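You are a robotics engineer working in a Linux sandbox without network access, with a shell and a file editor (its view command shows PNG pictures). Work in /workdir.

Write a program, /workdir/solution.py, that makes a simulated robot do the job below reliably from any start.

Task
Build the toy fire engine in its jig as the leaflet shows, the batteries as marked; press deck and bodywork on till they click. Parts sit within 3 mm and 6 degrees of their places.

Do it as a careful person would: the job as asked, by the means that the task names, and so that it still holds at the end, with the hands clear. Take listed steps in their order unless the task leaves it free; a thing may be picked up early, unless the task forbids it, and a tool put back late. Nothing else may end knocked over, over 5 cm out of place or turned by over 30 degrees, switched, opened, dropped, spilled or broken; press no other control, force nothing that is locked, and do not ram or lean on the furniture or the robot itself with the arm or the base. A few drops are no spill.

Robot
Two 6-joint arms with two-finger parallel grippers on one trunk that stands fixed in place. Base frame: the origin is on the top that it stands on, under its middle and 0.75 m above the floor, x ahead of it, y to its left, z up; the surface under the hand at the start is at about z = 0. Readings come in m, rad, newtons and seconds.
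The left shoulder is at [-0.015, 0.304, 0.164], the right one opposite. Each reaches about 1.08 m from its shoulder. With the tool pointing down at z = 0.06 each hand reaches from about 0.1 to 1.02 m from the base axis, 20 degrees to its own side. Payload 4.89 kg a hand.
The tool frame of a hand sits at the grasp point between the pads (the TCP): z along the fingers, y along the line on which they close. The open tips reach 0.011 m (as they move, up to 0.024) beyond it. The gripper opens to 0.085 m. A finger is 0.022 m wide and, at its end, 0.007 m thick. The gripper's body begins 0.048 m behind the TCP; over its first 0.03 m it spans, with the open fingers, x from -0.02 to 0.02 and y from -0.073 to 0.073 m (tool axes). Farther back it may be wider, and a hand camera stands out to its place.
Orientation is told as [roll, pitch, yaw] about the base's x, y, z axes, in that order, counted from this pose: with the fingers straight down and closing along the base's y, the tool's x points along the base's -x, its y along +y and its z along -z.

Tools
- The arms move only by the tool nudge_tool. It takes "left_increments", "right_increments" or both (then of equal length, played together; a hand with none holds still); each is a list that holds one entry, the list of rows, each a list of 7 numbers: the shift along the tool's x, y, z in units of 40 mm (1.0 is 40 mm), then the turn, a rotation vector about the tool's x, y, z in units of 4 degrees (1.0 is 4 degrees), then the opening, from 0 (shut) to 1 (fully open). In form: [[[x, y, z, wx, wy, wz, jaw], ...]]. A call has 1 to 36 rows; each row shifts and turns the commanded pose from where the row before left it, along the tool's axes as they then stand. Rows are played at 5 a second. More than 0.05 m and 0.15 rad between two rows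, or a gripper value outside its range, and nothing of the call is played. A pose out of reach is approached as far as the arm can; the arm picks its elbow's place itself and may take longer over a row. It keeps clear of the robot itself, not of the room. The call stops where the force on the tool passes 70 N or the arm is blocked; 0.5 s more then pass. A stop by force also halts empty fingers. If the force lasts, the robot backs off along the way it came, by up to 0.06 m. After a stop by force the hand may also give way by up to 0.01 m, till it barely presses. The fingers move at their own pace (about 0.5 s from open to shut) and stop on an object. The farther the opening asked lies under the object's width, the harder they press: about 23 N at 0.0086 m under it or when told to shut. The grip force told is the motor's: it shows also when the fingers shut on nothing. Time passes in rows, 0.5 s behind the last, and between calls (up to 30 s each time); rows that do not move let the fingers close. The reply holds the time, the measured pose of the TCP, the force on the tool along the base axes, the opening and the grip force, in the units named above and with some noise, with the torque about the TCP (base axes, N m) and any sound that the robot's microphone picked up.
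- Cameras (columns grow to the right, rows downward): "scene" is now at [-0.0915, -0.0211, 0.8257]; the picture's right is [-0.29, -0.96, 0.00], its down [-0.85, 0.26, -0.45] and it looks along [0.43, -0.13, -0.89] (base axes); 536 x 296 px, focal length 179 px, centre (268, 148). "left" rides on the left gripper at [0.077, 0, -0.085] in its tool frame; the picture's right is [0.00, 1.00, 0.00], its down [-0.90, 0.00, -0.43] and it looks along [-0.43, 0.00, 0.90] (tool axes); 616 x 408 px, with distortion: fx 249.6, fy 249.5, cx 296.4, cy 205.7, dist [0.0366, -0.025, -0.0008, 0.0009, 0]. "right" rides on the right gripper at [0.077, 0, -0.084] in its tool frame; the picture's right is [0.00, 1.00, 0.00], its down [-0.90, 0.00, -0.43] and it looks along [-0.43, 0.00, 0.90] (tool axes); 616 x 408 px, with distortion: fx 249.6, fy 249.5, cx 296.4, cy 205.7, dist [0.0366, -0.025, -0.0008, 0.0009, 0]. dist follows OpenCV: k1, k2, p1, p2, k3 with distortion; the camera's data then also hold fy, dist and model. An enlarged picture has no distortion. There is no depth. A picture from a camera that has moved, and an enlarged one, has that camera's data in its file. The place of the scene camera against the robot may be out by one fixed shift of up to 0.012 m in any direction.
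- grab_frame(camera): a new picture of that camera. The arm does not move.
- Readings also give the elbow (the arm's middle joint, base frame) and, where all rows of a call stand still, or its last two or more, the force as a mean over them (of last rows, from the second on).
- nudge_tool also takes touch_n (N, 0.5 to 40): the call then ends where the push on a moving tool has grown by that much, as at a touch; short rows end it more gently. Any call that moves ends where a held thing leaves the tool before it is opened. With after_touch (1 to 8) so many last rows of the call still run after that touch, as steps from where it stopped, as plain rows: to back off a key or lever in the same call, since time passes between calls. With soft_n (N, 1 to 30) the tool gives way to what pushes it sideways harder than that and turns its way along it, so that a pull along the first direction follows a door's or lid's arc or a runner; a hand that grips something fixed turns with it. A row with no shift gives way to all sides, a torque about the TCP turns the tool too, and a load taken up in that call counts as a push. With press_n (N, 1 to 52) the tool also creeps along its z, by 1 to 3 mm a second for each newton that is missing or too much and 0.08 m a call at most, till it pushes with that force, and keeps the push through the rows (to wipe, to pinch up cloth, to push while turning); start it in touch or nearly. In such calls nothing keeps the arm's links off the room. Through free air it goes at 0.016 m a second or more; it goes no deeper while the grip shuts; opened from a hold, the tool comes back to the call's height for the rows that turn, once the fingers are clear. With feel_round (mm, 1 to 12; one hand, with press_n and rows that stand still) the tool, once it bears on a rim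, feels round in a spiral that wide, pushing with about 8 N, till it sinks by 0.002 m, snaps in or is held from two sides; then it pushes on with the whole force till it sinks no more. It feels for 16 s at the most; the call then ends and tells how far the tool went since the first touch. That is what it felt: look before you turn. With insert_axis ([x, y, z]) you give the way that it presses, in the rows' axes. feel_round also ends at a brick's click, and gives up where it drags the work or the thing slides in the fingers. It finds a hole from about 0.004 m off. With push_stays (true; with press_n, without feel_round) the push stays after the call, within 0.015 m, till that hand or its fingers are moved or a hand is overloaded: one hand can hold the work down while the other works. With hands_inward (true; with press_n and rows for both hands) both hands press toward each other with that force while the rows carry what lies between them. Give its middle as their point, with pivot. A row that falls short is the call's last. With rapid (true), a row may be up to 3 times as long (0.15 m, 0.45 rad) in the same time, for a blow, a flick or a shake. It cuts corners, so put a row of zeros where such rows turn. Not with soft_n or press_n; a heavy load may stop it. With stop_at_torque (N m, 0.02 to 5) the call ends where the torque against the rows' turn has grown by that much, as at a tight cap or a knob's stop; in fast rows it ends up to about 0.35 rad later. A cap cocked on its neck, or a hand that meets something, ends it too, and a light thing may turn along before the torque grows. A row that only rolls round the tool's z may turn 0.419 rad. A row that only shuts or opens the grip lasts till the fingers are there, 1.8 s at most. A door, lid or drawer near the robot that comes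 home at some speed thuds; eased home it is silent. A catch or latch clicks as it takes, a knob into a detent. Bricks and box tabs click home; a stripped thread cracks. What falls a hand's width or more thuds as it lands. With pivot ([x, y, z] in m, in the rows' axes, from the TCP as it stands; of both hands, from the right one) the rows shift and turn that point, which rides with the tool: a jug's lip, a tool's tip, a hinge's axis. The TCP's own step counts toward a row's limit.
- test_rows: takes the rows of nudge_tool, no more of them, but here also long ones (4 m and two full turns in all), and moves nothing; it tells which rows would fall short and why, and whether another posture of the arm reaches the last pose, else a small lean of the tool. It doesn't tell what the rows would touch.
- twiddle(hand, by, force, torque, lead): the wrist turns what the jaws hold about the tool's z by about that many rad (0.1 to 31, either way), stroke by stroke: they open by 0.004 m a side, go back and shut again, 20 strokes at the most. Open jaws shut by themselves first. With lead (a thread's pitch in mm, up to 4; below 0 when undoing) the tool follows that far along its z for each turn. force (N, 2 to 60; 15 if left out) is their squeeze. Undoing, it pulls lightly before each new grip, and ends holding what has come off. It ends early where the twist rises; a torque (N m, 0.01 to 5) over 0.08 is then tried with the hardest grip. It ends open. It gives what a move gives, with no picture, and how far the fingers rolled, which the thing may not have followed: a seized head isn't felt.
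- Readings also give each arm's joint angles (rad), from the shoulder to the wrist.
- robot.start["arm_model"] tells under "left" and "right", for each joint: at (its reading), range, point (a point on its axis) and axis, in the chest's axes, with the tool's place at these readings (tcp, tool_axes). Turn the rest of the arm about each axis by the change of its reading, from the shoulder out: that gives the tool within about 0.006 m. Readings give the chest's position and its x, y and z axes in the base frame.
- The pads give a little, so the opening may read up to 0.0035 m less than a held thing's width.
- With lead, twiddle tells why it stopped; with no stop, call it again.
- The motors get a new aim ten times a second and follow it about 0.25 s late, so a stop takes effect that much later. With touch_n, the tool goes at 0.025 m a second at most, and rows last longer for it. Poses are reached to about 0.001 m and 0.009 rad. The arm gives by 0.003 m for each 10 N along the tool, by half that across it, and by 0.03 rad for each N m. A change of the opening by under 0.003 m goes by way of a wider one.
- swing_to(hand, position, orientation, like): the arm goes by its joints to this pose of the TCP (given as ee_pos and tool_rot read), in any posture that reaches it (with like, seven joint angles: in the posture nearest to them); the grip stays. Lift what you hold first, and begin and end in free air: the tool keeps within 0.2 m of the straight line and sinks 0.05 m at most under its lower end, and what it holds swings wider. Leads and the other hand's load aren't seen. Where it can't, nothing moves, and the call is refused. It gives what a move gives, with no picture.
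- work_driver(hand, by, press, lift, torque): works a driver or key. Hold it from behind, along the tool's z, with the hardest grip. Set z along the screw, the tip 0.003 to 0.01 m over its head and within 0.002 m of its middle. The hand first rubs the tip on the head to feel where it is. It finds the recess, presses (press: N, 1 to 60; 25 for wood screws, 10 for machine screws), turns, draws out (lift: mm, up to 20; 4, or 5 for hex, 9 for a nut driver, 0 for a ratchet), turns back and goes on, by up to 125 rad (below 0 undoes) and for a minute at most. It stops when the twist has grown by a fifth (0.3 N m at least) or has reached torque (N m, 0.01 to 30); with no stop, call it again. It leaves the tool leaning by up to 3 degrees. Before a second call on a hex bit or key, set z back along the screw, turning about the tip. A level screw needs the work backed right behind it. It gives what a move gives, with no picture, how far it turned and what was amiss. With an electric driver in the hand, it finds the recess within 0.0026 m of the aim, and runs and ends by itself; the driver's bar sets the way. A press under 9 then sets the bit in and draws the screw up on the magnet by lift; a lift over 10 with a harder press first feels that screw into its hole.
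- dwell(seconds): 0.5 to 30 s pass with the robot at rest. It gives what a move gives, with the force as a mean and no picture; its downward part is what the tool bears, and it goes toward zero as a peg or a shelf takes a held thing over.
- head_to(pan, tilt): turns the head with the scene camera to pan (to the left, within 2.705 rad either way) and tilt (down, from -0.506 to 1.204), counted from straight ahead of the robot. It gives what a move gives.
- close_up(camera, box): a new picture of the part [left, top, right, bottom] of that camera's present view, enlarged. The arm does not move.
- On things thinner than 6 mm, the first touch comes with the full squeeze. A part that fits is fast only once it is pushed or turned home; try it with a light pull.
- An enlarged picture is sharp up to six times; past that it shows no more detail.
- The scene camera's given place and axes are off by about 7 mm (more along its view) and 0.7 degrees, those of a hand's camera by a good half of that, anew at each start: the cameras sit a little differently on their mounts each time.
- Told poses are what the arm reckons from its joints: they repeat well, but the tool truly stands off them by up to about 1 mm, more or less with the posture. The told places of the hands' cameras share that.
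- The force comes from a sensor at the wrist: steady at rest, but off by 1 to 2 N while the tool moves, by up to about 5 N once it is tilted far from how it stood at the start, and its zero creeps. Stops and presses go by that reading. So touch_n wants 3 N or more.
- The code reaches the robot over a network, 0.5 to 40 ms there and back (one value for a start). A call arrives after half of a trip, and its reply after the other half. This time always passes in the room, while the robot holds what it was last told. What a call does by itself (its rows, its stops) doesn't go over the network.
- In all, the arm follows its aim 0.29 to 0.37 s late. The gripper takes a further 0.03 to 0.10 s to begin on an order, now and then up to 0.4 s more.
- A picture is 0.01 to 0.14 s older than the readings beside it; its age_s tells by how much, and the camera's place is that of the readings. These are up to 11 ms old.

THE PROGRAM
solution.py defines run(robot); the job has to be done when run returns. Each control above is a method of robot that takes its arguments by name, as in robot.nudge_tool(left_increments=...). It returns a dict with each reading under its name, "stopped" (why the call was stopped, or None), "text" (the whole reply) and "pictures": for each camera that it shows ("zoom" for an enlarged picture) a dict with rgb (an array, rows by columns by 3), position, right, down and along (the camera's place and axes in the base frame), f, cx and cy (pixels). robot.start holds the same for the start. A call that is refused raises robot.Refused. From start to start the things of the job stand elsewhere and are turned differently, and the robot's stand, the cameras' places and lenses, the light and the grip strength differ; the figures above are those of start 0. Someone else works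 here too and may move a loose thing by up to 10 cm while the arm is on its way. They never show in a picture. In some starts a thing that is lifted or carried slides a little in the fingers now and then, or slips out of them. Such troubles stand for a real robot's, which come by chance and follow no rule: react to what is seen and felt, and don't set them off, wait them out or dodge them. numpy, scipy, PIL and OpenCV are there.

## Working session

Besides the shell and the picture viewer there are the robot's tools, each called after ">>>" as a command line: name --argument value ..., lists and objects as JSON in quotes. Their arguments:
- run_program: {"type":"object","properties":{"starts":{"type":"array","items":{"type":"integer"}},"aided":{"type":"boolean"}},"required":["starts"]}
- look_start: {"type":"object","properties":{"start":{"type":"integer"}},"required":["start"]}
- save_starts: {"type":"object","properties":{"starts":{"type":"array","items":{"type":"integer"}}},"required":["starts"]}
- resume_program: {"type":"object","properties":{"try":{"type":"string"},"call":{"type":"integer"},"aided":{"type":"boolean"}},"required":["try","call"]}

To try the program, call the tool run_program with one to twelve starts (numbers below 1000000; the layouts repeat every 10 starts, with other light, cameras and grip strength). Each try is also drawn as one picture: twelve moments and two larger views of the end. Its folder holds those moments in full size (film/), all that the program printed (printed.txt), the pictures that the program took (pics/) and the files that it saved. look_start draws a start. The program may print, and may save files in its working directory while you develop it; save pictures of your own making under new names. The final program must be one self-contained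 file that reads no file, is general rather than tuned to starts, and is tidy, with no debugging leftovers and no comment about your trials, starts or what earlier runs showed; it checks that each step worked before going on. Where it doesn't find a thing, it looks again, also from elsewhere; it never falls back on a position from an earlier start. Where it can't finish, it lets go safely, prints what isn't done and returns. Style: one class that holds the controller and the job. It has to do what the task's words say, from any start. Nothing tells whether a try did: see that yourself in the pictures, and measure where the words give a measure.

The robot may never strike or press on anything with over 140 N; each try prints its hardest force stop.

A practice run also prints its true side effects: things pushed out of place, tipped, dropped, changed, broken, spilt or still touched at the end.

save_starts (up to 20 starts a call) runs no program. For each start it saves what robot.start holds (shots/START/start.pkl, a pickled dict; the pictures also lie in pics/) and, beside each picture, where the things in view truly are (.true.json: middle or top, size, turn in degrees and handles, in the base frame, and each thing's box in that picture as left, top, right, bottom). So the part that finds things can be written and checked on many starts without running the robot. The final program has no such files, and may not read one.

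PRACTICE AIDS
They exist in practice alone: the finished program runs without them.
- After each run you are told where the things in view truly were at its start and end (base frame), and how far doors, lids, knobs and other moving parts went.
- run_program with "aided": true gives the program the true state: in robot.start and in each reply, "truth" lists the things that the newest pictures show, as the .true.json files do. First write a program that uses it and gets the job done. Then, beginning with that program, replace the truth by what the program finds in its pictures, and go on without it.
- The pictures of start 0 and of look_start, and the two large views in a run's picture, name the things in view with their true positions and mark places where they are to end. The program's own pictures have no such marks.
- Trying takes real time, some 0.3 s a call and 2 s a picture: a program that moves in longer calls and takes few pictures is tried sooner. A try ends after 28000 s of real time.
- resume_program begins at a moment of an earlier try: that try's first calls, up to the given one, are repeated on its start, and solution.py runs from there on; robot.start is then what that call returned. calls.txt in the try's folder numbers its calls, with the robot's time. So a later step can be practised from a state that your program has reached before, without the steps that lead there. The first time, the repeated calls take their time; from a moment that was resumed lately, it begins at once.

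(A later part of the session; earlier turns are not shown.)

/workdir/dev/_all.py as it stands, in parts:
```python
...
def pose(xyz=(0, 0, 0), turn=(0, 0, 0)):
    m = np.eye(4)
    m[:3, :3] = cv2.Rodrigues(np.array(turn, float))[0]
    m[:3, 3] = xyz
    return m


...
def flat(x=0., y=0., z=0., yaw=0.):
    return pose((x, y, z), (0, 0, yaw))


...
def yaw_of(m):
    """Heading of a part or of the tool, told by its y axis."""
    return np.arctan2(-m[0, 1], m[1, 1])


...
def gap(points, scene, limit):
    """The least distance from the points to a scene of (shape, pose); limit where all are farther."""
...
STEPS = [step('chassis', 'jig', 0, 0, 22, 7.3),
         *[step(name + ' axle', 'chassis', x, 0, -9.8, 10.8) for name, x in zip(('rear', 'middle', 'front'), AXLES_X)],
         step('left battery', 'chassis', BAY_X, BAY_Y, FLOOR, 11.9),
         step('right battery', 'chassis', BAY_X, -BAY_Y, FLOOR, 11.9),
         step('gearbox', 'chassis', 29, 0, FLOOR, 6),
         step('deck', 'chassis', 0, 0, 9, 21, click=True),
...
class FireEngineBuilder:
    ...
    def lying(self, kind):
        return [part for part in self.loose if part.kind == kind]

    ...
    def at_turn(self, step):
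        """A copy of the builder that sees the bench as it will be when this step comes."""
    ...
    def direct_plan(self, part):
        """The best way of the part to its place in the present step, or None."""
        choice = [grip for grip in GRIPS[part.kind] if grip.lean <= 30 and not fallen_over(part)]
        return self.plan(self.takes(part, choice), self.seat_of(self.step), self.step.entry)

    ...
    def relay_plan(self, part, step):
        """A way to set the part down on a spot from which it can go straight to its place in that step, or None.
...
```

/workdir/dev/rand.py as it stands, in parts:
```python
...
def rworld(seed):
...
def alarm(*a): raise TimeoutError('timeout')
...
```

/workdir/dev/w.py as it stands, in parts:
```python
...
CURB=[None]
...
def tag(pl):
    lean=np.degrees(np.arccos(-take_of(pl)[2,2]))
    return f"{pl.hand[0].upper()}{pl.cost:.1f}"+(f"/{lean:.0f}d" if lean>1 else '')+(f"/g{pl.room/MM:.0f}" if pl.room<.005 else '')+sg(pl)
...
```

```bash
cd /workdir; cat src/g_do.py
```

```text
    # ------------------------------------------------------------ handling

    def look_at(self, hand, part):
        """Measures a loose part and its near neighbours closely; tells whether it is where it was thought to be."""
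        view = self.close_up(hand, moved(part.pose, SHAPES[part.kind].corners))
        place, quality = recognise(view, part.kind, part.pose, self.things(part), all_ways=not part.sure)
        if quality < .3:
            return False
        part.pose, part.sure = place, True
        for near in self.loose:
            if near is not part and share_in_sight(view, SHAPES[near.kind], near.pose) > .6:
                place, quality = recognise(view, near.kind, near.pose, self.things(near), 4 * MM, False)
                near.pose = place if quality > .45 else near.pose
        return True

    def holds(self, plan):
        return abs(self.width(plan.hand) - plan.width) < 4.5 and self.now[plan.hand + '_grasp_force'] > 5

    def let_go(self, plan, height):
        self.set_jaw(plan.hand, plan.width + RELEASE)
        self.move(plan.hand, backed(self.aim[plan.hand], height), still=1)

    def grasp(self, plan):
        """Comes down on the part from above it and shuts the fingers; tells whether they hold it."""
        hand, take = plan.hand, take_of(plan)
        top = moved(plan.part.pose, SHAPES[plan.part.kind].corners)[:, 2].max()
        tips = moved(take, gripper(round(plan.opening)).corners)[:, 2].min()
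        near = backed(take, plan.rise - .01)
        above = line(self.aim[hand], near) + line(near, backed(take, top + .01 - tips))
        if not self.reaches(hand, above + [take]):
            return False
        if self.play(hand, above) or self.move(hand, take, touch_n=4, still=1):
            self.bumps.append((under_tips(plan.opening), self.tool(hand)))
        else:
            self.set_jaw(hand, plan.width + 3)
            self.set_jaw(hand, plan.width - 10)
            if self.holds(plan):
                off, stays_turned = inv(take) @ self.tool(hand), plan.part.kind == 'turntable'
                plan.hold = plan.hold @ pose(off[:3, 3] * (1, 0, 1), turn_of(off) * (0, 1, stays_turned))
                self.bumps = []
                return True
            self.set_jaw(hand, plan.opening)
        self.move(hand, near)
        return False

    def pick(self, plan):
        """Takes hold of the plan's part; False where that failed or has to be planned anew."""
        hand, part, expected = plan.hand, plan.part, take_of(plan)
        if not (self.calibrate(hand) and self.travel(hand, backed(expected, plan.rise), plan.opening)):
            part.barred.append((hand, expected))
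            return False
        seen = self.look_at(hand, part)
        as_planned = seen and norm(turn_of(inv(expected) @ take_of(plan))) < .3 and self.pick_room(plan)
        if as_planned and self.grasp(plan):
            return True
        part.barred.append((hand, take_of(plan) if as_planned else expected))
        if not seen or len(part.barred) % 3 == 0:
            self.find_again(part)
        return False

    def lost(self, plan):
        """Tells whether the part has left the fingers, and then finds it again."""
        if self.holds(plan):
            return False
        plan.part.pose = self.tool(plan.hand) @ inv(plan.hold)
        self.move(plan.hand, raised(self.aim[plan.hand], .04))
        self.find_again(plan.part)
        return True

    def carry(self, plan):
        """Takes the held part to above its goal; tells whether it is still in the hand there."""
        path = self.carry_path(plan, self.aim[plan.hand])
        if not (path and self.reaches(plan.hand, path + [plan.goal @ plan.hold])):
            plan.part.barred.append((plan.hand, take_of(plan)))
            self.let_go(plan, plan.rise)
            return False
        stopped = self.play(plan.hand, path, still=2)
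        if self.lost(plan):
            return False
        if stopped:
            self.put_back(plan)
        return not stopped

    def set_down(self, plan, place):
        """Lowers the held part, which is above this pose, till it stands, and lets it go; False if it fell first."""
        self.move(plan.hand, raised(place @ plan.hold, -6 * MM), touch_n=4, step=.002)
        if self.lost(plan):
            return False
        self.let_go(plan, plan.rise)
        plan.part.pose = place
        return True

    def put_back(self, plan):
        """Returns the held part to where it was taken, to be gripped otherwise."""
        hand, place = plan.hand, plan.part.pose @ plan.alike
        place = shifted(place, off_feet(moved(place, SHAPES[plan.part.kind].outline)))
        plan.part.barred.append((hand, take_of(plan)))
        start, goal = self.aim[hand], raised(place @ plan.hold, sags_of(plan.part.kind)[0])
        a, b = raised(start, .04), raised(goal, .1)
        self.play(hand, self.carry_path(Record(**dict(vars(plan), goal=place, entry=0)), start)
                  or line(start, a) + swing(hand, a, b, .3) + line(b, goal))
        if not self.lost(plan):
            self.set_down(plan, place)

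    def engine_in(self, view, others):
        """The jig's pose as this view shows it."""
        jig, quality = fit([view], joined(self.assembly(flat())), self.jig, (1.5 * MM, 1.5 * MM, .3 * MM, 0, 0, .005),
                           others)
        return jig if quality > .25 else self.jig

    def line_up(self, plan):
        """Measures the held part and the engine in one picture, and allows for it where the part has shifted or
        slid in the fingers; gives the tool's pose at which the part sits, or None where the picture is unclear."""
        body, tool, others = SHAPES[plan.part.kind], self.tool(plan.hand), self.assembly()
        disc = plan.part.kind == 'turntable'       # it may creep round and upward between the pads
        held, sway, roll = tool @ inv(plan.hold), sway_of(plan.part.kind), .35 * disc
        pads = inv(held) @ flat(*moved(tool, (0, 0, (fingertip(plan.width) - PAD) * MM)), yaw_of(tool))
        view = self.close_up(plan.hand, np.concatenate([moved(place, body.corners) for place in (held, plan.goal)]))
        level, quality = fit([view], body, held, (1.5 * MM, .3 * MM, 0, 0, .01, 0), others, pads)
        starts = [search(view, body, held @ pads @ pose(turn=(0, pitch, 0)) @ inv(pads),
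                         (0, 0, 12 * MM, 0, sway / 3, roll), others, pads) for pitch in {-.7 * sway, 0, .7 * sway}]
        spread = (.3 * MM, .3 * MM, 4 * MM, .005, sway / 8, .005 + roll / 8)
        slid, better = ranked([fit([view], body, start, spread, others, pads) for start in starts], [view], body,
                              others)[0]
        sunk = (middle_of(body, held) - middle_of(body, slid))[2]
        if better > max(quality + .06, .3) and misplaced(body, held, slid) > 2 * MM and (sunk > -MM or disc):
            held = raised(slid, min(sunk, 0))
        elif quality > .25:
            held = held if disc else between(held, level, np.clip(norm((level - held)[:3, 3]) / MM - .8, 0, 1))
        else:
            return None
        plan.hold = inv(held) @ tool
        return self.seat_of(self.step, self.engine_in(view, [(body, held)])) @ plan.hold

    def push(self, hand, step, aim):
        """Pushes the step's part down to this pose of the tool, harder each time, till it clicks or, where it has
        no catch, is there; gives how far above that pose the tool ends. A part with a catch is crept up on, and
        spared hard pushes once it has clicked, since those undo the joint beneath it."""
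        before = self.snaps
        self.move(hand, raised(aim, 6 * MM), touch_n=5, step=.002)
        for force in (3, 5, 7, 11, 17, 26) if step.click else (5, 10):
            self.move(hand, raised(aim, -(2 + force / 2) * MM), touch_n=force, step=.0005 if step.click else .002)
            proud = self.tool(hand)[2, 3] - aim[2, 3]
            if self.snaps > before:
                self.clicked.add(step.name)
                break
            if (force >= 7 and (step.name in self.clicked or abs(proud) > 3 * MM)) if step.click else proud < 2 * MM:
                break
        return proud

    def ease_on(self, hand, step, aim):
        """Like push, but ends short of the click: clicking in the grip, the ladder would tug the turntable off."""
        for force in (3, 6):
            self.move(hand, raised(aim, 2 * MM), touch_n=force, step=.001, still=1)
        return self.tool(hand)[2, 3] - aim[2, 3] - MM

    def set_in(self, plan):
        """Lowers the held part into its place, lined up anew for each attempt; tells whether it went all the way."""
        hand, step, before, above = plan.hand, self.step, self.snaps, self.aim[plan.hand]
        lower = self.ease_on if step.kind == 'ladder' else self.push
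        for shift in ((0, 0), (0, 0), (1.3, 0), (-1.3, 0), (0, 1.3), (0, -1.3)):
            put = self.line_up(plan)
            if put is None or not self.holds(plan):
                break
            aim = shifted(put, self.jig[:3, :2] @ shift * MM)
            self.move(hand, raised(aim, step.entry + 3 * MM), still=1, touch_n=6)
            if lower(hand, step, aim) < 2.5 * MM or self.snaps > before or not self.holds(plan):
                return True
            self.move(hand, raised(aim, step.entry + 5 * MM), touch_n=12)
            self.move(hand, above, still=2)
        return False

    def not_fast(self):
        """How many of the joints that should have clicked by now have not, or have come apart again."""
        return sum(step.click for step in STEPS[:STEPS.index(self.step) + 1]) - self.snaps + self.pops

    def press(self, step, seat, top):
        """Presses with the fingertips on one top of a part; tells whether that is down at its full depth."""
        x, y, z, opening = top
        spots = [(grip.cost + .3 * norm(seat @ grip.hold - self.aim[hand]) + 2 * (hand != self.active), hand,
                  seat @ grip.hold) for grip in grips(opening, z, (x,), (y,), (0, 90), 30) for hand in SIDE]
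        for _, hand, spot in sorted(spots, key=lambda entry: entry[0]):
            if (arm_allows(hand, [spot], opening) and limbs_clear(hand, [spot], self.room(hand))
                    and shaft_gap(raised(spot, 3 * MM), opening, .04, self.room(hand)) > MM
                    and self.travel(hand, backed(spot, .05), opening)):
                self.move(hand, backed(spot, 15 * MM), touch_n=5)
                proud = self.push(hand, step, spot)
                self.move(hand, backed(spot, .05), still=1)
                return -3 * MM < proud < 1.5 * MM
        return False

    def check(self, part):
        """Measures from two sides how the step's part sits; gives its pose in the jig, or None where it seems amiss."""
        body, seat = SHAPES[part.kind], part.pose
        views = self.look_round(moved(seat, body.corners), 2)
        for view in views:
            view.camera = self.jig @ inv(self.engine_in(view, [(body, seat)])) @ view.camera
        spin = 0 if part.kind == 'axle' else .05
        found = [fit(views, body, start, (3 * MM, 3 * MM, 3 * MM, .05, spin, .05), self.assembly(),
                     pose(middle_of(body, flat()))) for start in (seat, *rungs_off(part.kind, seat))]
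        place, quality = ranked(found, views, body, self.assembly())[0]
        if quality < .27 or misplaced(body, seat, place) > 3.5 * MM:
            return None
        error = inv(seat) @ place
        return inv(self.jig) @ seat @ flat(*.7 * error[:2, 3], 0, .7 * yaw_of(error))

    def read_marks(self):
        """Reads which end of each battery bay bears the plus; tells whether that was clear."""
        chassis = self.jig @ self.built['chassis'].pose
        bays = moved(chassis, block(BAY_X - 28, BAY_X + 28, -26, 26, 0, 16) * MM)
        for hand, slant, turn in itertools.product(self.hands_for(bays[0]), (0, .25, -.25, .5), (0, 1.5, -1.5)):
            toward = np.arctan2(*(bays.mean(0) - base_of(hand))[1::-1])
            if not self.take_stand(hand, viewpoint(bays.mean(0), .2, yaw_of(self.aim[hand]) + turn, slant, toward)):
                continue
            view = self.close_up(hand, bays, 15 * MM)
            place, _ = fit([view], SHAPES['chassis'], chassis, (2 * MM, 2 * MM, MM, 0, 0, .01), self.assembly()[:1])

            def upright_bar(x, y):
                """How bright it is where a plus has its second bar."""
                pixels = project(view, moved(place, np.array([[(x, y - 3, FLOOR), (x, y + 3, FLOOR)]]) * MM))
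                return sampled(view.tone, pixels)[..., 0].mean()

            lead = {name: upright_bar(BAY_X + MARK_X, y) - upright_bar(BAY_X - MARK_X, y)
                    for name, y in (('left battery', BAY_Y), ('right battery', -BAY_Y))}
            if min(map(abs, lead.values())) > .2:
                self.plus_forward = {name: value > 0 for name, value in lead.items()}
                return True
        return False

    # ------------------------------------------------------------ the job

    def relay(self, part):
        """Moves a part to a spot from which it can be put on; tells whether there was a way to try."""
        step = next(step for step in STEPS if step.kind == part.kind and step.name not in self.built)
        plan = self.relay_plan(part, step)
        if plan and self.pick(plan) and self.carry(plan):
            part.barred = []
            if self.set_down(plan, plan.goal) and plan.lie[2, 2] < .999:
                self.find_again(part)
        return plan is not None

    def make_room(self, part):
        """Moves away a loose part that hems this one in; tells whether there was one to try."""
        outline = moved(part.pose, SHAPES[part.kind].outline)
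        near = [(gap(outline, [(SHAPES[rest.kind], rest.pose)], .04), rest) for rest in self.loose if rest is not part]
        return any(self.relay(rest) for apart, rest in sorted(near, key=lambda entry: entry[0]) if apart < .02)

    def prepare(self):
        """Lays out anew, while the jig is empty, the parts that could not go straight to their places."""
        for step in {step.kind: step for step in STEPS[::-1]}.values():
            for _ in range(4):
                later = self.at_turn(step)
                if not any(self.relay(part) for part in self.lying(step.kind) if not later.direct_plan(part)):
                    break

    def fit_in(self, plan):
        """Takes a part to its place and leaves it there; tells whether it got so far."""
        if not (self.pick(plan) and self.carry(plan)):
            return False
        done = self.set_in(plan)
        if done:
            self.let_go(plan, plan.entry + .035)
        elif not self.lost(plan):
            self.put_back(plan)
        return done

    def finish(self, part):
        """Makes sure that a part left at its place sits there and, where it should, has clicked home."""
        step = self.step
        part.pose = self.seat_of(step)
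        place = self.check(part)
        seen = place is not None and (step.name in self.clicked or not step.click)
        heard = step.click and self.not_fast() <= 0
        if not (seen or heard or all(self.press(step, part.pose, top) for top in TOPS[step.kind])):
            self.find_again(part)
            return False
        self.forget(part)
        self.built[step.name] = Record(kind=step.kind, pose=self.seat_of(step, flat()) if place is None else place)
        self.secure()
        return True

    def put_on(self, step):
        """Does one step of the leaflet; tells whether it worked."""
        self.step, surveys = step, 0
        if step.kind == 'battery' and not self.plus_forward and not self.read_marks():
            return False
        for _ in range(14):
            fallen_in = [part for part in self.lying(step.kind) for alike, _ in ALIKE.get(step.kind, [(flat(), 0)])
                         if misplaced(SHAPES[step.kind], part.pose @ alike, self.seat_of(step)) < 4 * MM]
            if fallen_in and self.finish(fallen_in[0]):
                return True
            parts = self.lying(step.kind)
            plan = min(filter(None, map(self.direct_plan, parts)), key=lambda plan: plan.cost, default=None)
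            if plan:
                if self.fit_in(plan) and self.finish(plan.part):
                    return True
            elif not (any(map(self.relay, parts)) or any(map(self.make_room, parts))):
                surveys += 1
                if surveys > 2:
                    break
                self.survey()
        return False

    def secure(self):
        """While a joint is not fast, presses on each part with a catch in turn: only a push on the part itself
        clicks it home."""
        for step in [step for step in STEPS[::-1] if step.click and step.name in self.built] * 2:
            for top in TOPS[step.kind]:
                if self.not_fast() > 0:
                    self.press(step, self.jig @ self.built[step.name].pose, top)

    def withdraw(self):
        """Sets down what the hand at work may still hold, and takes it up and away from the engine."""
        hand = self.active
        if hand and self.width(hand) > 3 and self.now[hand + '_grasp_force'] > 5:
            self.move(hand, raised(self.aim[hand], -self.aim[hand][2, 3]), step=.005, touch_n=4)
            self.set_jaw(hand, self.width(hand) + RELEASE)
            self.move(hand, backed(self.aim[hand], .08))
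        if hand and not self.travel(hand, aside(hand, .35)):
            self.move(hand, raised(self.aim[hand], .1), touch_n=10)

    def build(self):
        try:
            if self.find_jig():
                self.survey()
                self.prepare()
                all(map(self.put_on, STEPS))
        except self.robot.Refused as refusal:
            print('The robot refused:', refusal)
        self.withdraw()
        left = [step.name for step in STEPS if step.name not in self.built]
        if left:
            print('Not put on:', ', '.join(left))
        else:
            print('Not all parts have clicked home.' if self.not_fast() > 0 else 'The fire engine is built.')


def run(robot):
    FireEngineBuilder(robot).build()
```

```bash
cd /workdir; cat dev/rand.py; echo ------; cat dev/why.py; echo -----; cat dev/mk.py; echo ----; cat dev/harness.py; cat /tmp/sub.py
```

```text
exec(open('/workdir/dev/w.py').read())
import signal
BOX=dict(chassis=(.08,.3,.14,.42),axle=(.04,.51,-.03,.53),gearbox=(.08,.49,0,.33),seat=(.08,.52,-.35,.32),reel=(.08,.555,-.37,.32),deck=(.08,.37,-.42,-.17),
  cab=(.1,.49,-.5,-.07),lightbar=(.08,.52,-.3,.2),tank=(.08,.52,-.38,-.18),turntable=(.1,.52,-.45,.05),ladder=(.1,.5,-.45,.02))
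def rworld(seed):
    rng=np.random.default_rng(seed); b=world(int(rng.integers(10))); y=-.58+.1*(seed%8); dy=y-b.jig[1,3]
    b.jig=flat(.275,y,0,-PI/2); b.fixed=shape((GREY,[(s.corners+(0,dy,0))/MM for s in b.fixed.solids]))
    b.vacant=(BENCH[...,0]>-.05)&(BENCH[...,0]<.53)&(np.abs(BENCH[...,1]-y)<.59)&~footprint([(b.fixed,flat())])
    b.active='right' if y<0 else 'left'; b.mount={b.active:flat()}
    low=shape((GREY,[s.corners/MM for s in b.fixed.solids if s.corners[:,2].max()<.1]+[block(560,800,-1500,1500,0,100)]))
    while True:
        P=[Record(kind=p.kind,pose=shifted(p.pose,(0,dy,0)),barred=[],sure=True) for p in b.loose if p.kind=='battery']
        for k in 'deck chassis tank ladder gearbox cab axle axle axle seat lightbar turntable reel reel'.split():
            for _ in range(400):
                x0,x1,y0,y1=BOX[k]; W=flat(rng.uniform(x0,x1),y+rng.uniform(y0,y1),0,rng.uniform(-PI,PI)); o=moved(W,SHAPES[k].outline)*(1,1,0)+(0,0,.004)
                if (gap(o,[(SHAPES[q.kind],flat(*q.pose[:2,3],0,yaw_of(q.pose))) for q in P],.03)>=.02 and all(gap(moved(q.pose,SHAPES[q.kind].outline)*(1,1,0)+(0,0,.004),[(SHAPES[k],W)],.03)>=.02 for q in P)
                    and gap(o,b.assembly(),.01)>.003 and gap(o,[(MAST,flat())],.03)>.022 and gap(o,[(low,flat())],.01)>.003 and o[:,0].min()>-.035
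                    and min(norm((o-base_of(h))[:,:2],axis=1).min() for h in SIDE)>.088 and np.abs(o[:,1]-y).max()<.58 and o[:,0].max()<.55):
                    P.append(Record(kind=k,pose=W,barred=[],sure=True)); break
            else: break
        else: break
    b.loose=P; return b
def sim2(b):
    """the real flow of prepare/put_on with instant, perfect handling"""
    out=[]; CURB[0]=b
    def pick(pl): b.active=pl.hand; b.mount[pl.hand]=flat(); b.last=pl; b.tag=tag(pl); return True
    def set_down(pl,place): out.append(f"[{pl.part.kind[:3]}>{b.tag}{'*' if pl.lie[2,2]<.999 else ''}]"); pl.part.pose=flat(*place[:2,3],0,yaw_of(place)); return True
    def fit_in(pl): pick(pl); out.append(b.step.kind[:3]+':'+b.tag); return True
    def finish(part): b.forget(part); b.built[b.step.name]=Record(kind=b.step.kind,pose=b.seat_of(b.step,flat())); return True
    b.pick,b.carry,b.set_down,b.fit_in,b.finish,b.find_again,b.survey=pick,lambda pl:True,set_down,fit_in,finish,lambda p:None,lambda:(_ for _ in ()).throw(TimeoutError('stuck'))
    try: b.prepare(); out.append('|'); ok=all(map(b.put_on,STEPS))
    except TimeoutError as e: ok=False; out.append(f'{e} {b.step.name} {[(np.round(p.pose[:2,3],2).tolist(),round(np.degrees(yaw_of(p.pose)))) for p in b.lying(b.step.kind)]}')
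    return ok,' '.join(out)
def alarm(*a): raise TimeoutError('timeout')
if __name__=='__main__':
    signal.signal(signal.SIGALRM,alarm)
    for seed in range(*map(int,sys.argv[1:4])):
        b=rworld(seed); t0=time.time(); signal.alarm(400); r=sim2(b); signal.alarm(0); print(seed,'y%.2f'%b.jig[1,3],'%.0fs'%(time.time()-t0),*r,flush=True)
------
__name__='x'
exec(open('/workdir/dev/rand.py').read())
import collections
def why(b,part):
    k=part.kind; T=b.takes(part,GRIPS[k]+SPARE_GRIPS[k]+PINCHES[k]); C=collections.Counter(); good=[]
    named=[('things',b.things(part)),('fixed',[(b.fixed,flat())]),('mast',[(MAST,flat())]),('foot',[(FOOT_ROOM,pose(base_of(h))) for h in SIDE])]
    for pl in T[::max(1,len(T)//400)]:
        take=take_of(pl); tools=[take,backed(take,pl.rise)]; r=[]
        if not all(arm_allows(pl.hand,tools,w) for w in (pl.opening,pl.width)): r.append('allows')
        if shaft_gap(take,pl.opening,.03,[(SHAPES[k],part.pose)])<2*MM: r.append('self')
        for n,sc in named+[('idle',arm_scene(other(pl.hand),b.parking(other(pl.hand)),JAW))]:
            if not limbs_clear(pl.hand,tools,sc): r.append('limb-'+n)
            if min(shaft_gap(take,pl.opening,pl.rise,sc),shaft_gap(take,pl.width,.03,sc))<=1.2*MM: r.append(n)
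        C[pl.hand[0],*r]+=1
        if not r: good.append(pl)
    print('  takes',len(T),sorted(C.items(),key=lambda e:len(e[0]))[:9],'good',[(p.hand[0],p.width,round(np.degrees(np.arccos(-take_of(p)[2,2])))) for p in good[:6]],len(good))
for a in sys.argv[1:]:
    seed,kind=a.split(':')[:2]; b=rworld(int(seed))
    for p in b.lying(kind):
        o=moved(p.pose,SHAPES[kind].outline)
        if len(b.lying(kind))>1 and b.direct_plan(p) if False else False: continue
        print(seed,kind,np.round(p.pose[:2,3],3),'foot',round(min(norm((o-base_of(h))[:,:2],axis=1).min() for h in SIDE)/MM),'fixed',round(gap(o,[(b.fixed,flat())],.2)/MM),'things',round(gap(o,b.things(p),.2)/MM)); why(b,p)
-----
"""mk.py final | dev [resume=FILE] [stop=STEP] [after=CODE]"""
import sys,glob
src=''.join(open(f).read() for f in sorted(glob.glob('/workdir/src/*.py')))
if sys.argv[1]=='dev':
    o=dict(a.split('=',1) for a in sys.argv[2:]); r=o.get('resume')
    after=o.get('after','all(b.put_on(s) for s in STEPS)')
    if after.endswith('.py'): after=open(after).read()
    src+=f"\n\nRESUME={('/workdir/'+r) if r else None!r}\nSTOP_AT={o.get('stop')!r}\nDROP={o.get('drop',0)}\nAFTER={after!r}\n"+open('/workdir/dev/harness.py').read()
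compile(src,'solution.py','exec'); open('/workdir/solution.py','w').write(src); print(len(src.splitlines()),'lines')
----
# practice harness: logs calls, draws fits, keeps states for resume_program
import sys,pickle,time,os,traceback,glob as _glob
LOG=open('log.txt','w')
def log(*a): print(*a,file=LOG,flush=True)
def say(*a): log(*a); print(*a)
def r1(v,n=1): return np.round(np.asarray(v,float),n).tolist()
def ptxt(m): return f"({m[0,3]/MM:.1f},{m[1,3]/MM:.1f},{m[2,3]/MM:.1f} y{np.degrees(yaw_of(m)):.1f})"
NAME={id(v):k for k,v in SHAPES.items()}
CUR=Record(n=0,b=None,depth=0,truth=None,ref=None,drop=False,close=[]); RNG=np.random.default_rng()
def overlay(view,body,place,others,col):
    if not hasattr(view,'no'): return
    if getattr(view,'im',None) is None: view.im=(255*(view.rgb/255.)**.7).astype(np.uint8)
    e=visible_edges(view,body,place,others,4)
    for a in np.round(project(view,moved(place,e.points))).astype(int): view.im[a[1],a[0]]=col
    cv2.imwrite(f'fit_{view.no:03d}.png',view.im[...,::-1])
_fit,_recognise=fit,recognise
def fit(views,body,place,spread,others=(),pivot=np.eye(4),*a,**k):
    new,q=_fit(views,body,place,spread,others,pivot,*a,**k)
    if not CUR.depth:
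        ref=CUR.ref if CUR.ref is not None and id(body) in NAME else place
        d=inv(ref@pivot)@new@pivot
        log('   fit',*[getattr(v,'no','-') for v in views],NAME.get(id(body),'engine'),'d',r1(d[:3,3]/MM),r1(np.degrees(turn_of(d))),'q %.2f'%q)
        for v in views: overlay(v,body,new,others,(255,0,255) if id(body) in NAME else (0,255,255))
    return new,q
TN={'chassis':'chassis','wheel axle':'axle','drive gearbox':'gearbox','penlight battery':'battery','bench seat':'seat','hose reel':'reel','deck':'deck','cab':'cab','light bar':'lightbar','tank body':'tank','turntable':'turntable','ladder':'ladder'}
def truth(label,kind,place,axes=None):
    S=SHAPES[kind]; c=moved(place,(S.low+S.high)/2); T=[t for t in CUR.truth or [] if TN.get(t['name'])==kind]
    if T:
        t=min(T,key=lambda t:norm(t['centre']-c)); R=(place if axes is None else axes)[:3,:3]
        log('   TRUE',label,kind,r1((t['centre']-c)@R/MM),'yaw',r1((t['yaw']-np.degrees(yaw_of(place))+90)%180-90),'tilt',t['tilt'])
def recognise(view,kind,place,others=(),*a,**k):
    CUR.depth+=1; new,q=_recognise(view,kind,place,others,*a,**k); CUR.depth-=1
    if CUR.b.verbose: log('   rec',getattr(view,'no','-'),kind,ptxt(place),'->',ptxt(new),'q %.2f'%q); overlay(view,SHAPES[kind],new,others,(255,0,255))
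    return new,q
DROPPED=set()
class Dev(FireEngineBuilder):
    verbose=True; last_stop=None
    def __init__(s,robot): super().__init__(robot); CUR.b=s; s.t0=time.time()
    def call(s,name,**k):
        CUR.n+=1; r=super().call(name,**k); CUR.truth=r.get('truth') or CUR.truth; s.last_stop=r.get('stopped') or s.last_stop
        hand='left' if 'left_increments' in k else 'right' if 'right_increments' in k else k.get('camera') or k.get('hand') or s.active or 'right'
        extra=' | '.join(l for l in r['text'].split('\n') if l and not l.startswith(('t:','left_','right_','chest','head pan','left joints','right joints','The pictures','pictures','stops so far')))
        if 'leant' in extra or 'its limit' in extra or 'pop' in extra: print(CUR.n,extra[:90])
        if name=='test_rows':
            if 'in reach' not in extra: log(CUR.n,name,extra[:300])
        elif name in('close_up','grab_frame'):
            log(CUR.n,name,hand); pickle.dump(dict(pic=list(r['pictures'].values())[0],mount=s.mount.get(hand),tool=s.tool(hand) if hand in SIDE else None,width=s.width(hand) if hand in SIDE else 0,hand=hand,truth=r.get('truth'),jig=s.jig,built=s.built,loose=s.loose,step=s.step.name,now={a:b for a,b in s.now.items() if a!='pictures'}),open(f'pic_{CUR.n:03d}.pkl','wb'))
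        else:
            rows=k.get(hand+'_increments',[[]])[0]; opt={a:(r1(b,2) if a=='insert_axis' else b) for a,b in k.items() if 'increments' not in a}
            log(CUR.n,'t%.1f'%r['t'],name[:5],hand[0],len(rows),opt or '',ptxt(s.tool(hand)),'F',r1(r[hand+'_force']),'w%.1f'%s.width(hand),'g%.0f'%r[hand+'_grasp_force'],extra[:260].replace('the force on the tool changed by as much as was asked; the commanded pose now lies on the row\'s line, as far along as the tool got','TOUCH'))
        return r
    def close_up(s,*a,**k): v=super().close_up(*a,**k); v.no=CUR.n; return v
    def frame(s,*a,**k): v=super().frame(*a,**k); v.no=CUR.n; return v
    def identify(s,views,kind,*a,**k):
        s.verbose=False; f=super().identify(views,kind,*a,**k); s.verbose=True
        log('  identify',kind,[ptxt(p) for p in f]); return f
    def calibrate(s,hand):
        new=hand not in s.mount; ok=super().calibrate(hand)
        if new: log('  calibrate',hand,ok,*((r1(s.mount[hand][:3,3]/MM),r1(np.degrees(turn_of(s.mount[hand])),2),ptxt(s.jig)) if ok else ()))
        return ok
    def set_in(s,plan):
        n=CUR.n; ok=super().set_in(plan); d=s.tool(s.active)[:3,3]-(s.seat_of(s.step)@plan.hold)[:3,3]; log('  SET',s.step.name,ok,r1(d/MM),'calls',CUR.n-n)
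        if CUR.n-n>6: say('set_in',s.step.name,ok,n,CUR.n-n)
        return ok
    def relay(s,part):
        t=time.time(); f=fallen_over(part); r=super().relay(part)
        if f or not r: say('relay',part.kind,'fallen' if f else '',r,CUR.n)
        return r
    def pick(s,plan):
        log(f"  PICK {plan.part.kind} {plan.hand} cost {plan.cost:.1f} lean {np.degrees(np.arccos(min(1,-take_of(plan)[2,2]))):.0f} room {plan.room/MM:.1f} at {ptxt(plan.part.pose)} goal {ptxt(plan.goal)} tilt {np.degrees(norm(turn_of(plan.lie))):.0f} w {plan.width}")
        nb=len(plan.part.barred); ok=super().pick(plan)
        if not ok and len(plan.part.barred)>nb: say('pick failed',plan.part.kind,CUR.n)
        return ok
    def carry(s,plan):
        key=(s.step.name,len(s.built)); CUR.drop=RNG.random()<DROP and key not in DROPPED; mine=CUR.drop
        if mine: DROPPED.add(key)
        s.last_stop=None; ok=super().carry(plan); CUR.drop=False
        if not ok and not mine: say('carry failed',plan.part.kind,CUR.n,str(s.last_stop)[-60:-20])
        return ok
    def line_up(s,plan):
        CUR.ref=held=s.tool(plan.hand)@inv(plan.hold); old=plan.hold; r=super().line_up(plan); CUR.ref=None
        d=old@inv(plan.hold)
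        if norm(d-np.eye(4))>5e-4: say('slid',s.step.name,CUR.n,r1(d[:3,3]/MM),r1(np.degrees(turn_of(d))))
        truth('held',plan.part.kind,held,flat(yaw=yaw_of(plan.hold@np.eye(4))+yaw_of(held))); return r
    def look_at(s,hand,part):
        r=super().look_at(hand,part); truth('loose',part.kind,part.pose); return r
    def read_marks(s):
        r=super().read_marks(); log('  marks',r,s.plus_forward); return r
    def put_back(s,plan): say('put back',plan.part.kind,CUR.n); super().put_back(plan)
    def press(s,step,*a): n=s.not_fast(); r=super().press(step,*a); say('pressed',step.name,r,n,'->',s.not_fast(),CUR.n); return r
    def check(s,part):
        r=super().check(part); truth('seated',s.step.kind,s.seat_of(s.step) if r is None else s.jig@r)
        if r is None: say('check failed',s.step.name,CUR.n)
        return r
    def search_for(s,kind,views,hints=()):
        n=CUR.n; known=s.things(); T=[t for t in CUR.truth or [] if TN.get(t['name'])==kind]; CUR.close=[]
        CUR.depth+=1; ok=super().search_for(kind,views,hints); CUR.depth-=1
        p=s.loose[-1].pose if ok else None; T=[t for t in CUR.truth or [] if TN.get(t['name'])==kind] or T
        pickle.dump(dict(kind=kind,views=[v.no for v in views],close=[v.no for v in CUR.close],known=[(NAME[id(b)],m) for b,m in known],fixed=s.fixed,truth=T,found=p,hints=hints),open(f'search_{n:03d}.pkl','wb'))
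        if ok:
            c=middle_of(SHAPES[kind],p); t=min(T,key=lambda t:norm(t['centre']-c)) if T else None
            say('found',kind,n,ptxt(p),'up',r1(p[2,:3],2),*(('err',r1((t['centre']-c)/MM,0),'yaw',t['yaw'],'tilt',t['tilt']) if t else ()))
            for v in CUR.close: overlay(v,SHAPES[kind],p,s.things(s.loose[-1]),(255,0,255))
        else: say('NOT found',kind,n,[(t['centre'],t['tilt']) for t in T])
        return ok
    def look_round(s,*a): v=super().look_round(*a); CUR.close=CUR.close+v if CUR.depth else v; return v
    def survey(s): say('survey',CUR.n) if s.loose or len(s.built)>1 else 0; super().survey()
    def play(s,hand,path,still=0,**k):
        if CUR.drop:
            CUR.drop=False; n=int(RNG.integers(2,min(len(path),12)+1)); tilt=pose(turn=RNG.normal(size=3)*(.04,.08,.04)*(n<len(path)-3))
            head=path[:n-1]+[path[n-1]@tilt]; head=line(s.aim[hand],head[0],.05,.14)+[q for a,c in zip(head,head[1:]) for q in line(a,c,.05,.14)]
            tail=[q@tilt for q in (path[n:n+2]+[path[min(n+1,len(path)-1)]]*3)[:3]]; rows=s.rows(hand,head+tail)
            for r in rows[-4:]: r[6]=min(1,(s.width(hand)+8)/JAW)
            for i in range(0,len(rows),36): s.call('nudge_tool',**{hand+'_increments':[rows[i:i+36]]})
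            s.aim[hand]=s.tool(hand); say(f'DROP {s.step.name} {n}/{len(path)} call {CUR.n}'); return 'dropped'
        return super().play(hand,path,still,**k)
    def keep(s):
        d={k:v for k,v in vars(s).items() if k not in('robot','now')}
        pickle.dump(d,open(f'state_{CUR.n:03d}.pkl','wb'))
    def put_on(s,step):
        if step.name in s.built: return True
        log(f'== {step.name} (call {CUR.n}, t {s.now["t"]:.0f}, wall {time.time()-s.t0:.0f})'); s.keep()
        if STOP_AT==step.name: return False
        return super().put_on(step)
    def prepare(s):
        log(f'== prepare (call {CUR.n}, t {s.now["t"]:.0f}, wall {time.time()-s.t0:.0f})'); s.keep(); super().prepare()
def run(robot):
    b=Dev(robot)
    try:
        if RESUME:
            vars(b).update(pickle.load(open(RESUME,'rb'))); b.t0=time.time(); CUR.n=int(RESUME[-7:-4]); b.step=[s for s in STEPS if s.name==b.step.name][0]
            exec(AFTER,dict(globals(),b=b))
        else: b.build()
    except Exception: log(traceback.format_exc()); print(traceback.format_exc()[-700:])
    say('calls',CUR.n,'t',b.now['t'],'wall %.0f'%(time.time()-b.t0))
def sub(f,a,b):
    f='/workdir/'+f; s=open(f).read(); assert s.count(a)==1,(f,a,s.count(a)); open(f,'w').write(s.replace(a,b))
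```

```bash
cd /workdir; export OMP_NUM_THREADS=1 OPENBLAS_NUM_THREADS=1; cat dev/w.py; cat src/a_geom.py | sed -n 1,154p
```

```text
exec(open('/workdir/dev/env.py').read())
def world(L):
    fx,bare,tr,jig=pickle.load(open(f'/workdir/dev/world{L}.pkl','rb'))
    b=FireEngineBuilder(Record(start={h+k:[0,0,0] for h in SIDE for k in('_ee_pos','_tool_rot')})); b.jig=flat(*jig[:2,3],0,yaw_of(jig))
    b.fixed=shape((GREY,[s.corners/MM for s in fx.solids if abs(s.corners[:,2].max()-.045)>1e-4]))
    for (k,_,_),W in tr.items():
        if not any(p.kind==k and norm(p.pose[:2,3]-W[:2,3])<.01 for p in b.loose): b.loose.append(Record(kind=k,pose=W,barred=[],sure=True))
    b.active='right' if jig[1,3]<0 else 'left'; b.mount={b.active:flat()}; b.plus_forward={'left battery':True,'right battery':False}
    b.vacant=cv2.morphologyEx((bare|footprint(b.things())).astype(np.uint8),cv2.MORPH_CLOSE,np.ones((9,9)))>0
    return b
CURB=[None]
def sg(pl):
    try: g=shoulder_gap(pl.hand,CURB[0].carry_path(pl,take_of(pl)),load_of(pl))
    except Exception: return '/s?'
    return f"/s{g/MM:.0f}" if g<.02 else ''
def tag(pl):
    lean=np.degrees(np.arccos(-take_of(pl)[2,2]))
    return f"{pl.hand[0].upper()}{pl.cost:.1f}"+(f"/{lean:.0f}d" if lean>1 else '')+(f"/g{pl.room/MM:.0f}" if pl.room<.005 else '')+sg(pl)
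def simulate(b):
    out=[]; ok=True; CURB[0]=b
    def relay(p,st):
        pl=b.relay_plan(p,st)
        if pl: out.append(f"[{p.kind[:3]}>{tag(pl)}]"); p.pose=pl.goal; b.active=pl.hand; b.mount[pl.hand]=flat()
        else: out.append(f"[{p.kind[:3]}>none]")
        return pl
    for p in b.loose:
        st=[s for s in STEPS if s.kind==p.kind][0]
        if not b.at_turn(st).direct_plan(p): relay(p,st)
    for st in STEPS:
        b.step=st; P=[p for p in b.loose if p.kind==st.kind]
        opts=[pl for p in P for pl in [b.direct_plan(p)] if pl]
        if not opts:
            for p in P:
                if relay(p,st): opts=[pl for pl in [b.direct_plan(p)] if pl]; break
        if opts:
            pl=min(opts,key=lambda o:o.cost); p=pl.part; b.active=pl.hand; b.mount[pl.hand]=flat(); out.append(st.kind[:3]+':'+tag(pl))
        else: p=P[0]; out.append(f"{st.kind[:3]}:NONE{np.round(p.pose[:2,3],2)}"); ok=False
        b.loose=[q for q in b.loose if q is not p]; b.built[st.name]=Record(kind=st.kind,pose=b.seat_of(st,flat()))
    return ok,' '.join(out)
import itertools
from copy import copy
from functools import lru_cache
from types import SimpleNamespace as Record

import cv2
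import numpy as np
from numpy.linalg import inv, norm
from scipy.optimize import least_squares
from scipy.spatial import ConvexHull
from scipy.spatial.transform import Rotation

MM = 1e-3
PI = np.pi
QUARTER = np.array([[0, 1], [-1, 0]])


# ---------------------------------------------------------------- poses (4 x 4 matrices)

def pose(xyz=(0, 0, 0), turn=(0, 0, 0)):
    m = np.eye(4)
    m[:3, :3] = cv2.Rodrigues(np.array(turn, float))[0]
    m[:3, 3] = xyz
    return m


def twist(six):
    return pose(six[:3], six[3:])


def flat(x=0., y=0., z=0., yaw=0.):
    return pose((x, y, z), (0, 0, yaw))


def moved(m, points):
    return np.asarray(points) @ m[:3, :3].T + m[:3, 3]


def turn_of(m):
    return cv2.Rodrigues(np.ascontiguousarray(m[:3, :3]))[0].ravel()


def yaw_of(m):
    """Heading of a part or of the tool, told by its y axis."""
    return np.arctan2(-m[0, 1], m[1, 1])


def wrap(angle):
    return (angle + PI) % (2 * PI) - PI


def shifted(m, xyz):
    return pose(xyz) @ m


def between(a, b, share):
    return shifted(a @ pose(turn=turn_of(inv(a) @ b) * share), (b - a)[:3, 3] * share)


# ---------------------------------------------------------------- shapes from convex solids (mm)

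def block(x0, x1, y0, y1, z0, z1, bevel=0., drop=None):
    """A box; its top edges are bevelled inward by bevel (one figure, or one for each side)."""
    b = np.broadcast_to(bevel, 4)
    drop = b.max() if drop is None else drop
    points = list(itertools.product((x0, x1), (y0, y1), (z0, z1 - drop)))
    if drop:
        points += itertools.product((x0 + b[0], x1 - b[1]), (y0 + b[2], y1 - b[3]), (z1,))
    return np.array(points, float)


def rounded(x0, x1, y0, y1, z0, z1, c):
    """A box with all its edges chamfered by c."""
    corners = np.array(list(itertools.product((x0, x1), (y0, y1), (z0, z1))), float)
    inward = np.sign(corners.mean(0) - corners) * c
    return np.concatenate([corners + inward * (1 - axis) for axis in np.eye(3)])


def lathe(a, b, profile, axis='z', sides=24):
    """A turned solid round an axis through (a, b), from its (radius, height) profile."""
    t = np.arange(sides) * 2 * PI / sides
    points = np.concatenate([np.stack([a + r * np.cos(t), b + r * np.sin(t), np.full(sides, float(h))], 1)
                             for r, h in profile])
    return points[:, {'z': [0, 1, 2], 'y': [0, 2, 1], 'x': [2, 0, 1]}[axis]]


def peg(x, y, z0, z1, radius, tip=1.):
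    return lathe(x, y, [(radius, z0), (radius, z1 - 1.5 * tip), (radius - tip, z1)], sides=18)


def mirrored(solid, x=False, y=False):
    return [solid * (sx, sy, 1) for sx in (1, -1)[:1 + x] for sy in (1, -1)[:1 + y]]


def along_edges(edges, spacing):
    return np.concatenate([np.linspace(a, b, int(norm(b - a) / spacing) + 2)[:-1] for a, b in edges])


def convex(corners, colour):
    """A convex solid (in m) with its face planes, its edges and the normals of the faces beside each edge."""
    corners = corners * MM
    hull = ConvexHull(corners)
    eq = hull.equations
    pairs = [(i, j, k) for i, beside in enumerate(hull.neighbors) for j, k in enumerate(beside)
             if k > i and eq[i, :3] @ eq[k, :3] < .9999]
    return Record(corners=corners, colour=colour,
                  planes=eq[np.unique(np.round(eq, 5) + 0., axis=0, return_index=True)[1]],
                  edges=np.array([corners[np.delete(hull.simplices[i], j)] for i, j, _ in pairs]),
                  flanks=np.array([eq[[i, k], :3] for i, _, k in pairs]))


def shape(*groups):
    """A rigid thing from (colour, [corners of a convex solid in mm, ...]) groups."""
    solids = [convex(corners, colour) for colour, group in groups for corners in group]
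    corners = np.concatenate([solid.corners for solid in solids])
    edges = np.concatenate([solid.edges for solid in solids])
    outline = np.concatenate([corners, along_edges(edges, 5 * MM)])
    return Record(solids=solids, corners=corners, low=corners.min(0), high=corners.max(0), edges=edges,
                  boxes=np.array([(solid.corners.min(0), solid.corners.max(0)) for solid in solids]),
                  flanks=np.concatenate([solid.flanks for solid in solids]),
                  outline=outline[np.unique(np.round(outline / (4 * MM)), axis=0, return_index=True)[1]])


def middle_of(body, place):
    return moved(place, (body.low + body.high) / 2)


def joined(scene):
    """One shape from several (shape, pose)."""
    return shape(*[(solid.colour, [moved(place, solid.corners) / MM]) for body, place in scene
                   for solid in body.solids])


def within(points, low, high):
    return points[np.flatnonzero(cv2.inRange(points[None], low, high))]


def gap(points, scene, limit):
    """The least distance from the points to a scene of (shape, pose); limit where all are farther."""
    for body, place in scene:
        middle = middle_of(body, place)
        half = np.abs(place[:3, :3]) @ (body.high - body.low) / 2 + limit
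        near = within(points, middle - half, middle + half)
        if not len(near):
            continue
        near = (near - place[:3, 3]) @ place[:3, :3]
        boxes = body.boxes + [[-limit], [limit]]
        for index in np.flatnonzero(((boxes[:, 0] < near.max(0)) & (boxes[:, 1] > near.min(0))).all(1)):
            planes, close = body.solids[index].planes, within(near, *boxes[index])
            limit = np.maximum((planes[:, :3] @ close.T + planes[:, 3:]).max(0),
                               norm(close - np.clip(close, *body.boxes[index]), axis=1)).min(initial=limit)
            if not limit:
                return 0.
    return limit
```

```bash
cd /workdir; export OMP_NUM_THREADS=1 OPENBLAS_NUM_THREADS=1; 
python - <<'EOF'
s=open('dev/rand.py').read()
s=s.replace("gap(o,[(low,flat())],.01)>.003","gap(o,[(low,flat())],.01)>.003 and gap(o,[(b.fixed,flat())],.02)>.011")
open('dev/rand.py','w').write(s)
EOF
cat > dev/why2.py <<'EOF'
__name__='x'
exec(open('/workdir/dev/rand.py').read())
import collections
C=collections.Counter(); TT=collections.Counter()
def timed(name):
    f=getattr(FireEngineBuilder,name)
    def g(s,*a,**k):
        t=time.time(); r=f(s,*a,**k); TT[name]+=time.time()-t; C[name,bool(r)]+=1; return r
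    setattr(FireEngineBuilder,name,g)
for n in 'pick_room fits_goal carry_path direct_plan free_spots takes relay_plan'.split(): timed(n)
seed,kind=sys.argv[1].split(':'); b=rworld(int(seed)); CURB[0]=b
signal.signal(signal.SIGALRM,alarm); signal.alarm(int(sys.argv[2]) if len(sys.argv)>2 else 100)
try:
  for p in b.lying(kind):
    st=[s for s in STEPS if s.kind==kind][0]
    print(kind,np.round(p.pose[:2,3],3),round(np.degrees(yaw_of(p.pose))),'jig',b.jig[1,3])
    pl=b.at_turn(st).direct_plan(p); print('direct',pl and tag(pl)); print(dict(C),{k:round(v,1) for k,v in TT.items()}); C.clear(); TT.clear()
    if not pl:
        pl=b.relay_plan(p,st); print('relay',pl and tag(pl))
except TimeoutError: print('timeout')
print(dict(C),{k:round(v,1) for k,v in TT.items()})
EOF
(python dev/rand.py 0 16 2 > /tmp/r0.txt 2>&1 &) ; python - <<'EOF'
import sys; sys.argv=['x']
__name__='x'
exec(open('/workdir/dev/rand.py').read())
for seed in (0,3,4,5):
    b=rworld(seed); print(seed,b.jig[1,3],[(p.kind,np.round(p.pose[:2,3],2).tolist()) for p in b.loose])
EOF
python dev/why2.py 4:chassis 100
```

```text
0 -0.58 [('battery', [0.47, -0.45]), ('battery', [0.48, -0.5]), ('deck', [0.16, -0.99]), ('chassis', [0.16, -0.16]), ('tank', [0.38, -0.83]), ('ladder', [0.46, -0.59]), ('gearbox', [0.16, -0.55]), ('cab', [0.22, -0.79]), ('axle', [0.34, -0.09]), ('axle', [0.49, -0.33]), ('axle', [0.5, -0.07]), ('seat', [0.49, -0.75]), ('lightbar', [0.45, -0.85]), ('turntable', [0.21, -0.91]), ('reel', [0.36, -0.57]), ('reel', [0.35, -0.75])]
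3 -0.2799999999999999 [('battery', [0.47, -0.15]), ('battery', [0.48, -0.2]), ('deck', [0.11, -0.59]), ('chassis', [0.14, 0.04]), ('tank', [0.34, -0.57]), ('ladder', [0.18, -0.43]), ('gearbox', [0.42, -0.06]), ('cab', [0.44, -0.74]), ('axle', [0.23, -0.04]), ('axle', [0.12, 0.23]), ('axle', [0.33, 0.23]), ('seat', [0.43, -0.59]), ('lightbar', [0.46, -0.52]), ('turntable', [0.27, -0.72]), ('reel', [0.18, -0.14]), ('reel', [0.12, -0.27])]
4 -0.17999999999999994 [('battery', [0.43, -0.11]), ('battery', [0.45, -0.16]), ('deck', [0.26, -0.51]), ('chassis', [0.12, 0.2]), ('tank', [0.43, -0.36]), ('ladder', [0.19, -0.59]), ('gearbox', [0.11, -0.11]), ('cab', [0.36, -0.47]), ('axle', [0.32, 0.31]), ('axle', [0.46, 0.33]), ('axle', [0.21, 0.14]), ('seat', [0.11, -0.0]), ('lightbar', [0.18, -0.21]), ('turntable', [0.43, -0.6]), ('reel', [0.5, -0.11]), ('reel', [0.38, -0.54])]
5 -0.07999999999999996 [('battery', [0.47, 0.06]), ('battery', [0.46, 0.02]), ('deck', [0.34, -0.48]), ('chassis', [0.12, 0.15]), ('tank', [0.22, -0.43]), ('ladder', [0.47, -0.49]), ('gearbox', [0.23, 0.23]), ('cab', [0.39, -0.29]), ('axle', [0.22, 0.34]), ('axle', [0.04, 0.13]), ('axle', [0.48, 0.41]), ('seat', [0.15, -0.16]), ('lightbar', [0.2, -0.16]), ('turntable', [0.49, -0.09]), ('reel', [0.24, 0.1]), ('reel', [0.36, 0.06])]
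chassis [0.118 0.204] 16 jig -0.17999999999999994
direct R0.4
{('takes', True): 1, ('pick_room', True): 1, ('fits_goal', True): 1, ('carry_path', True): 2, ('direct_plan', True): 1} {'takes': 0.0, 'pick_room': 0.0, 'fits_goal': 0.0, 'carry_path': 0.2, 'direct_plan': 0.2}
{} {}
```

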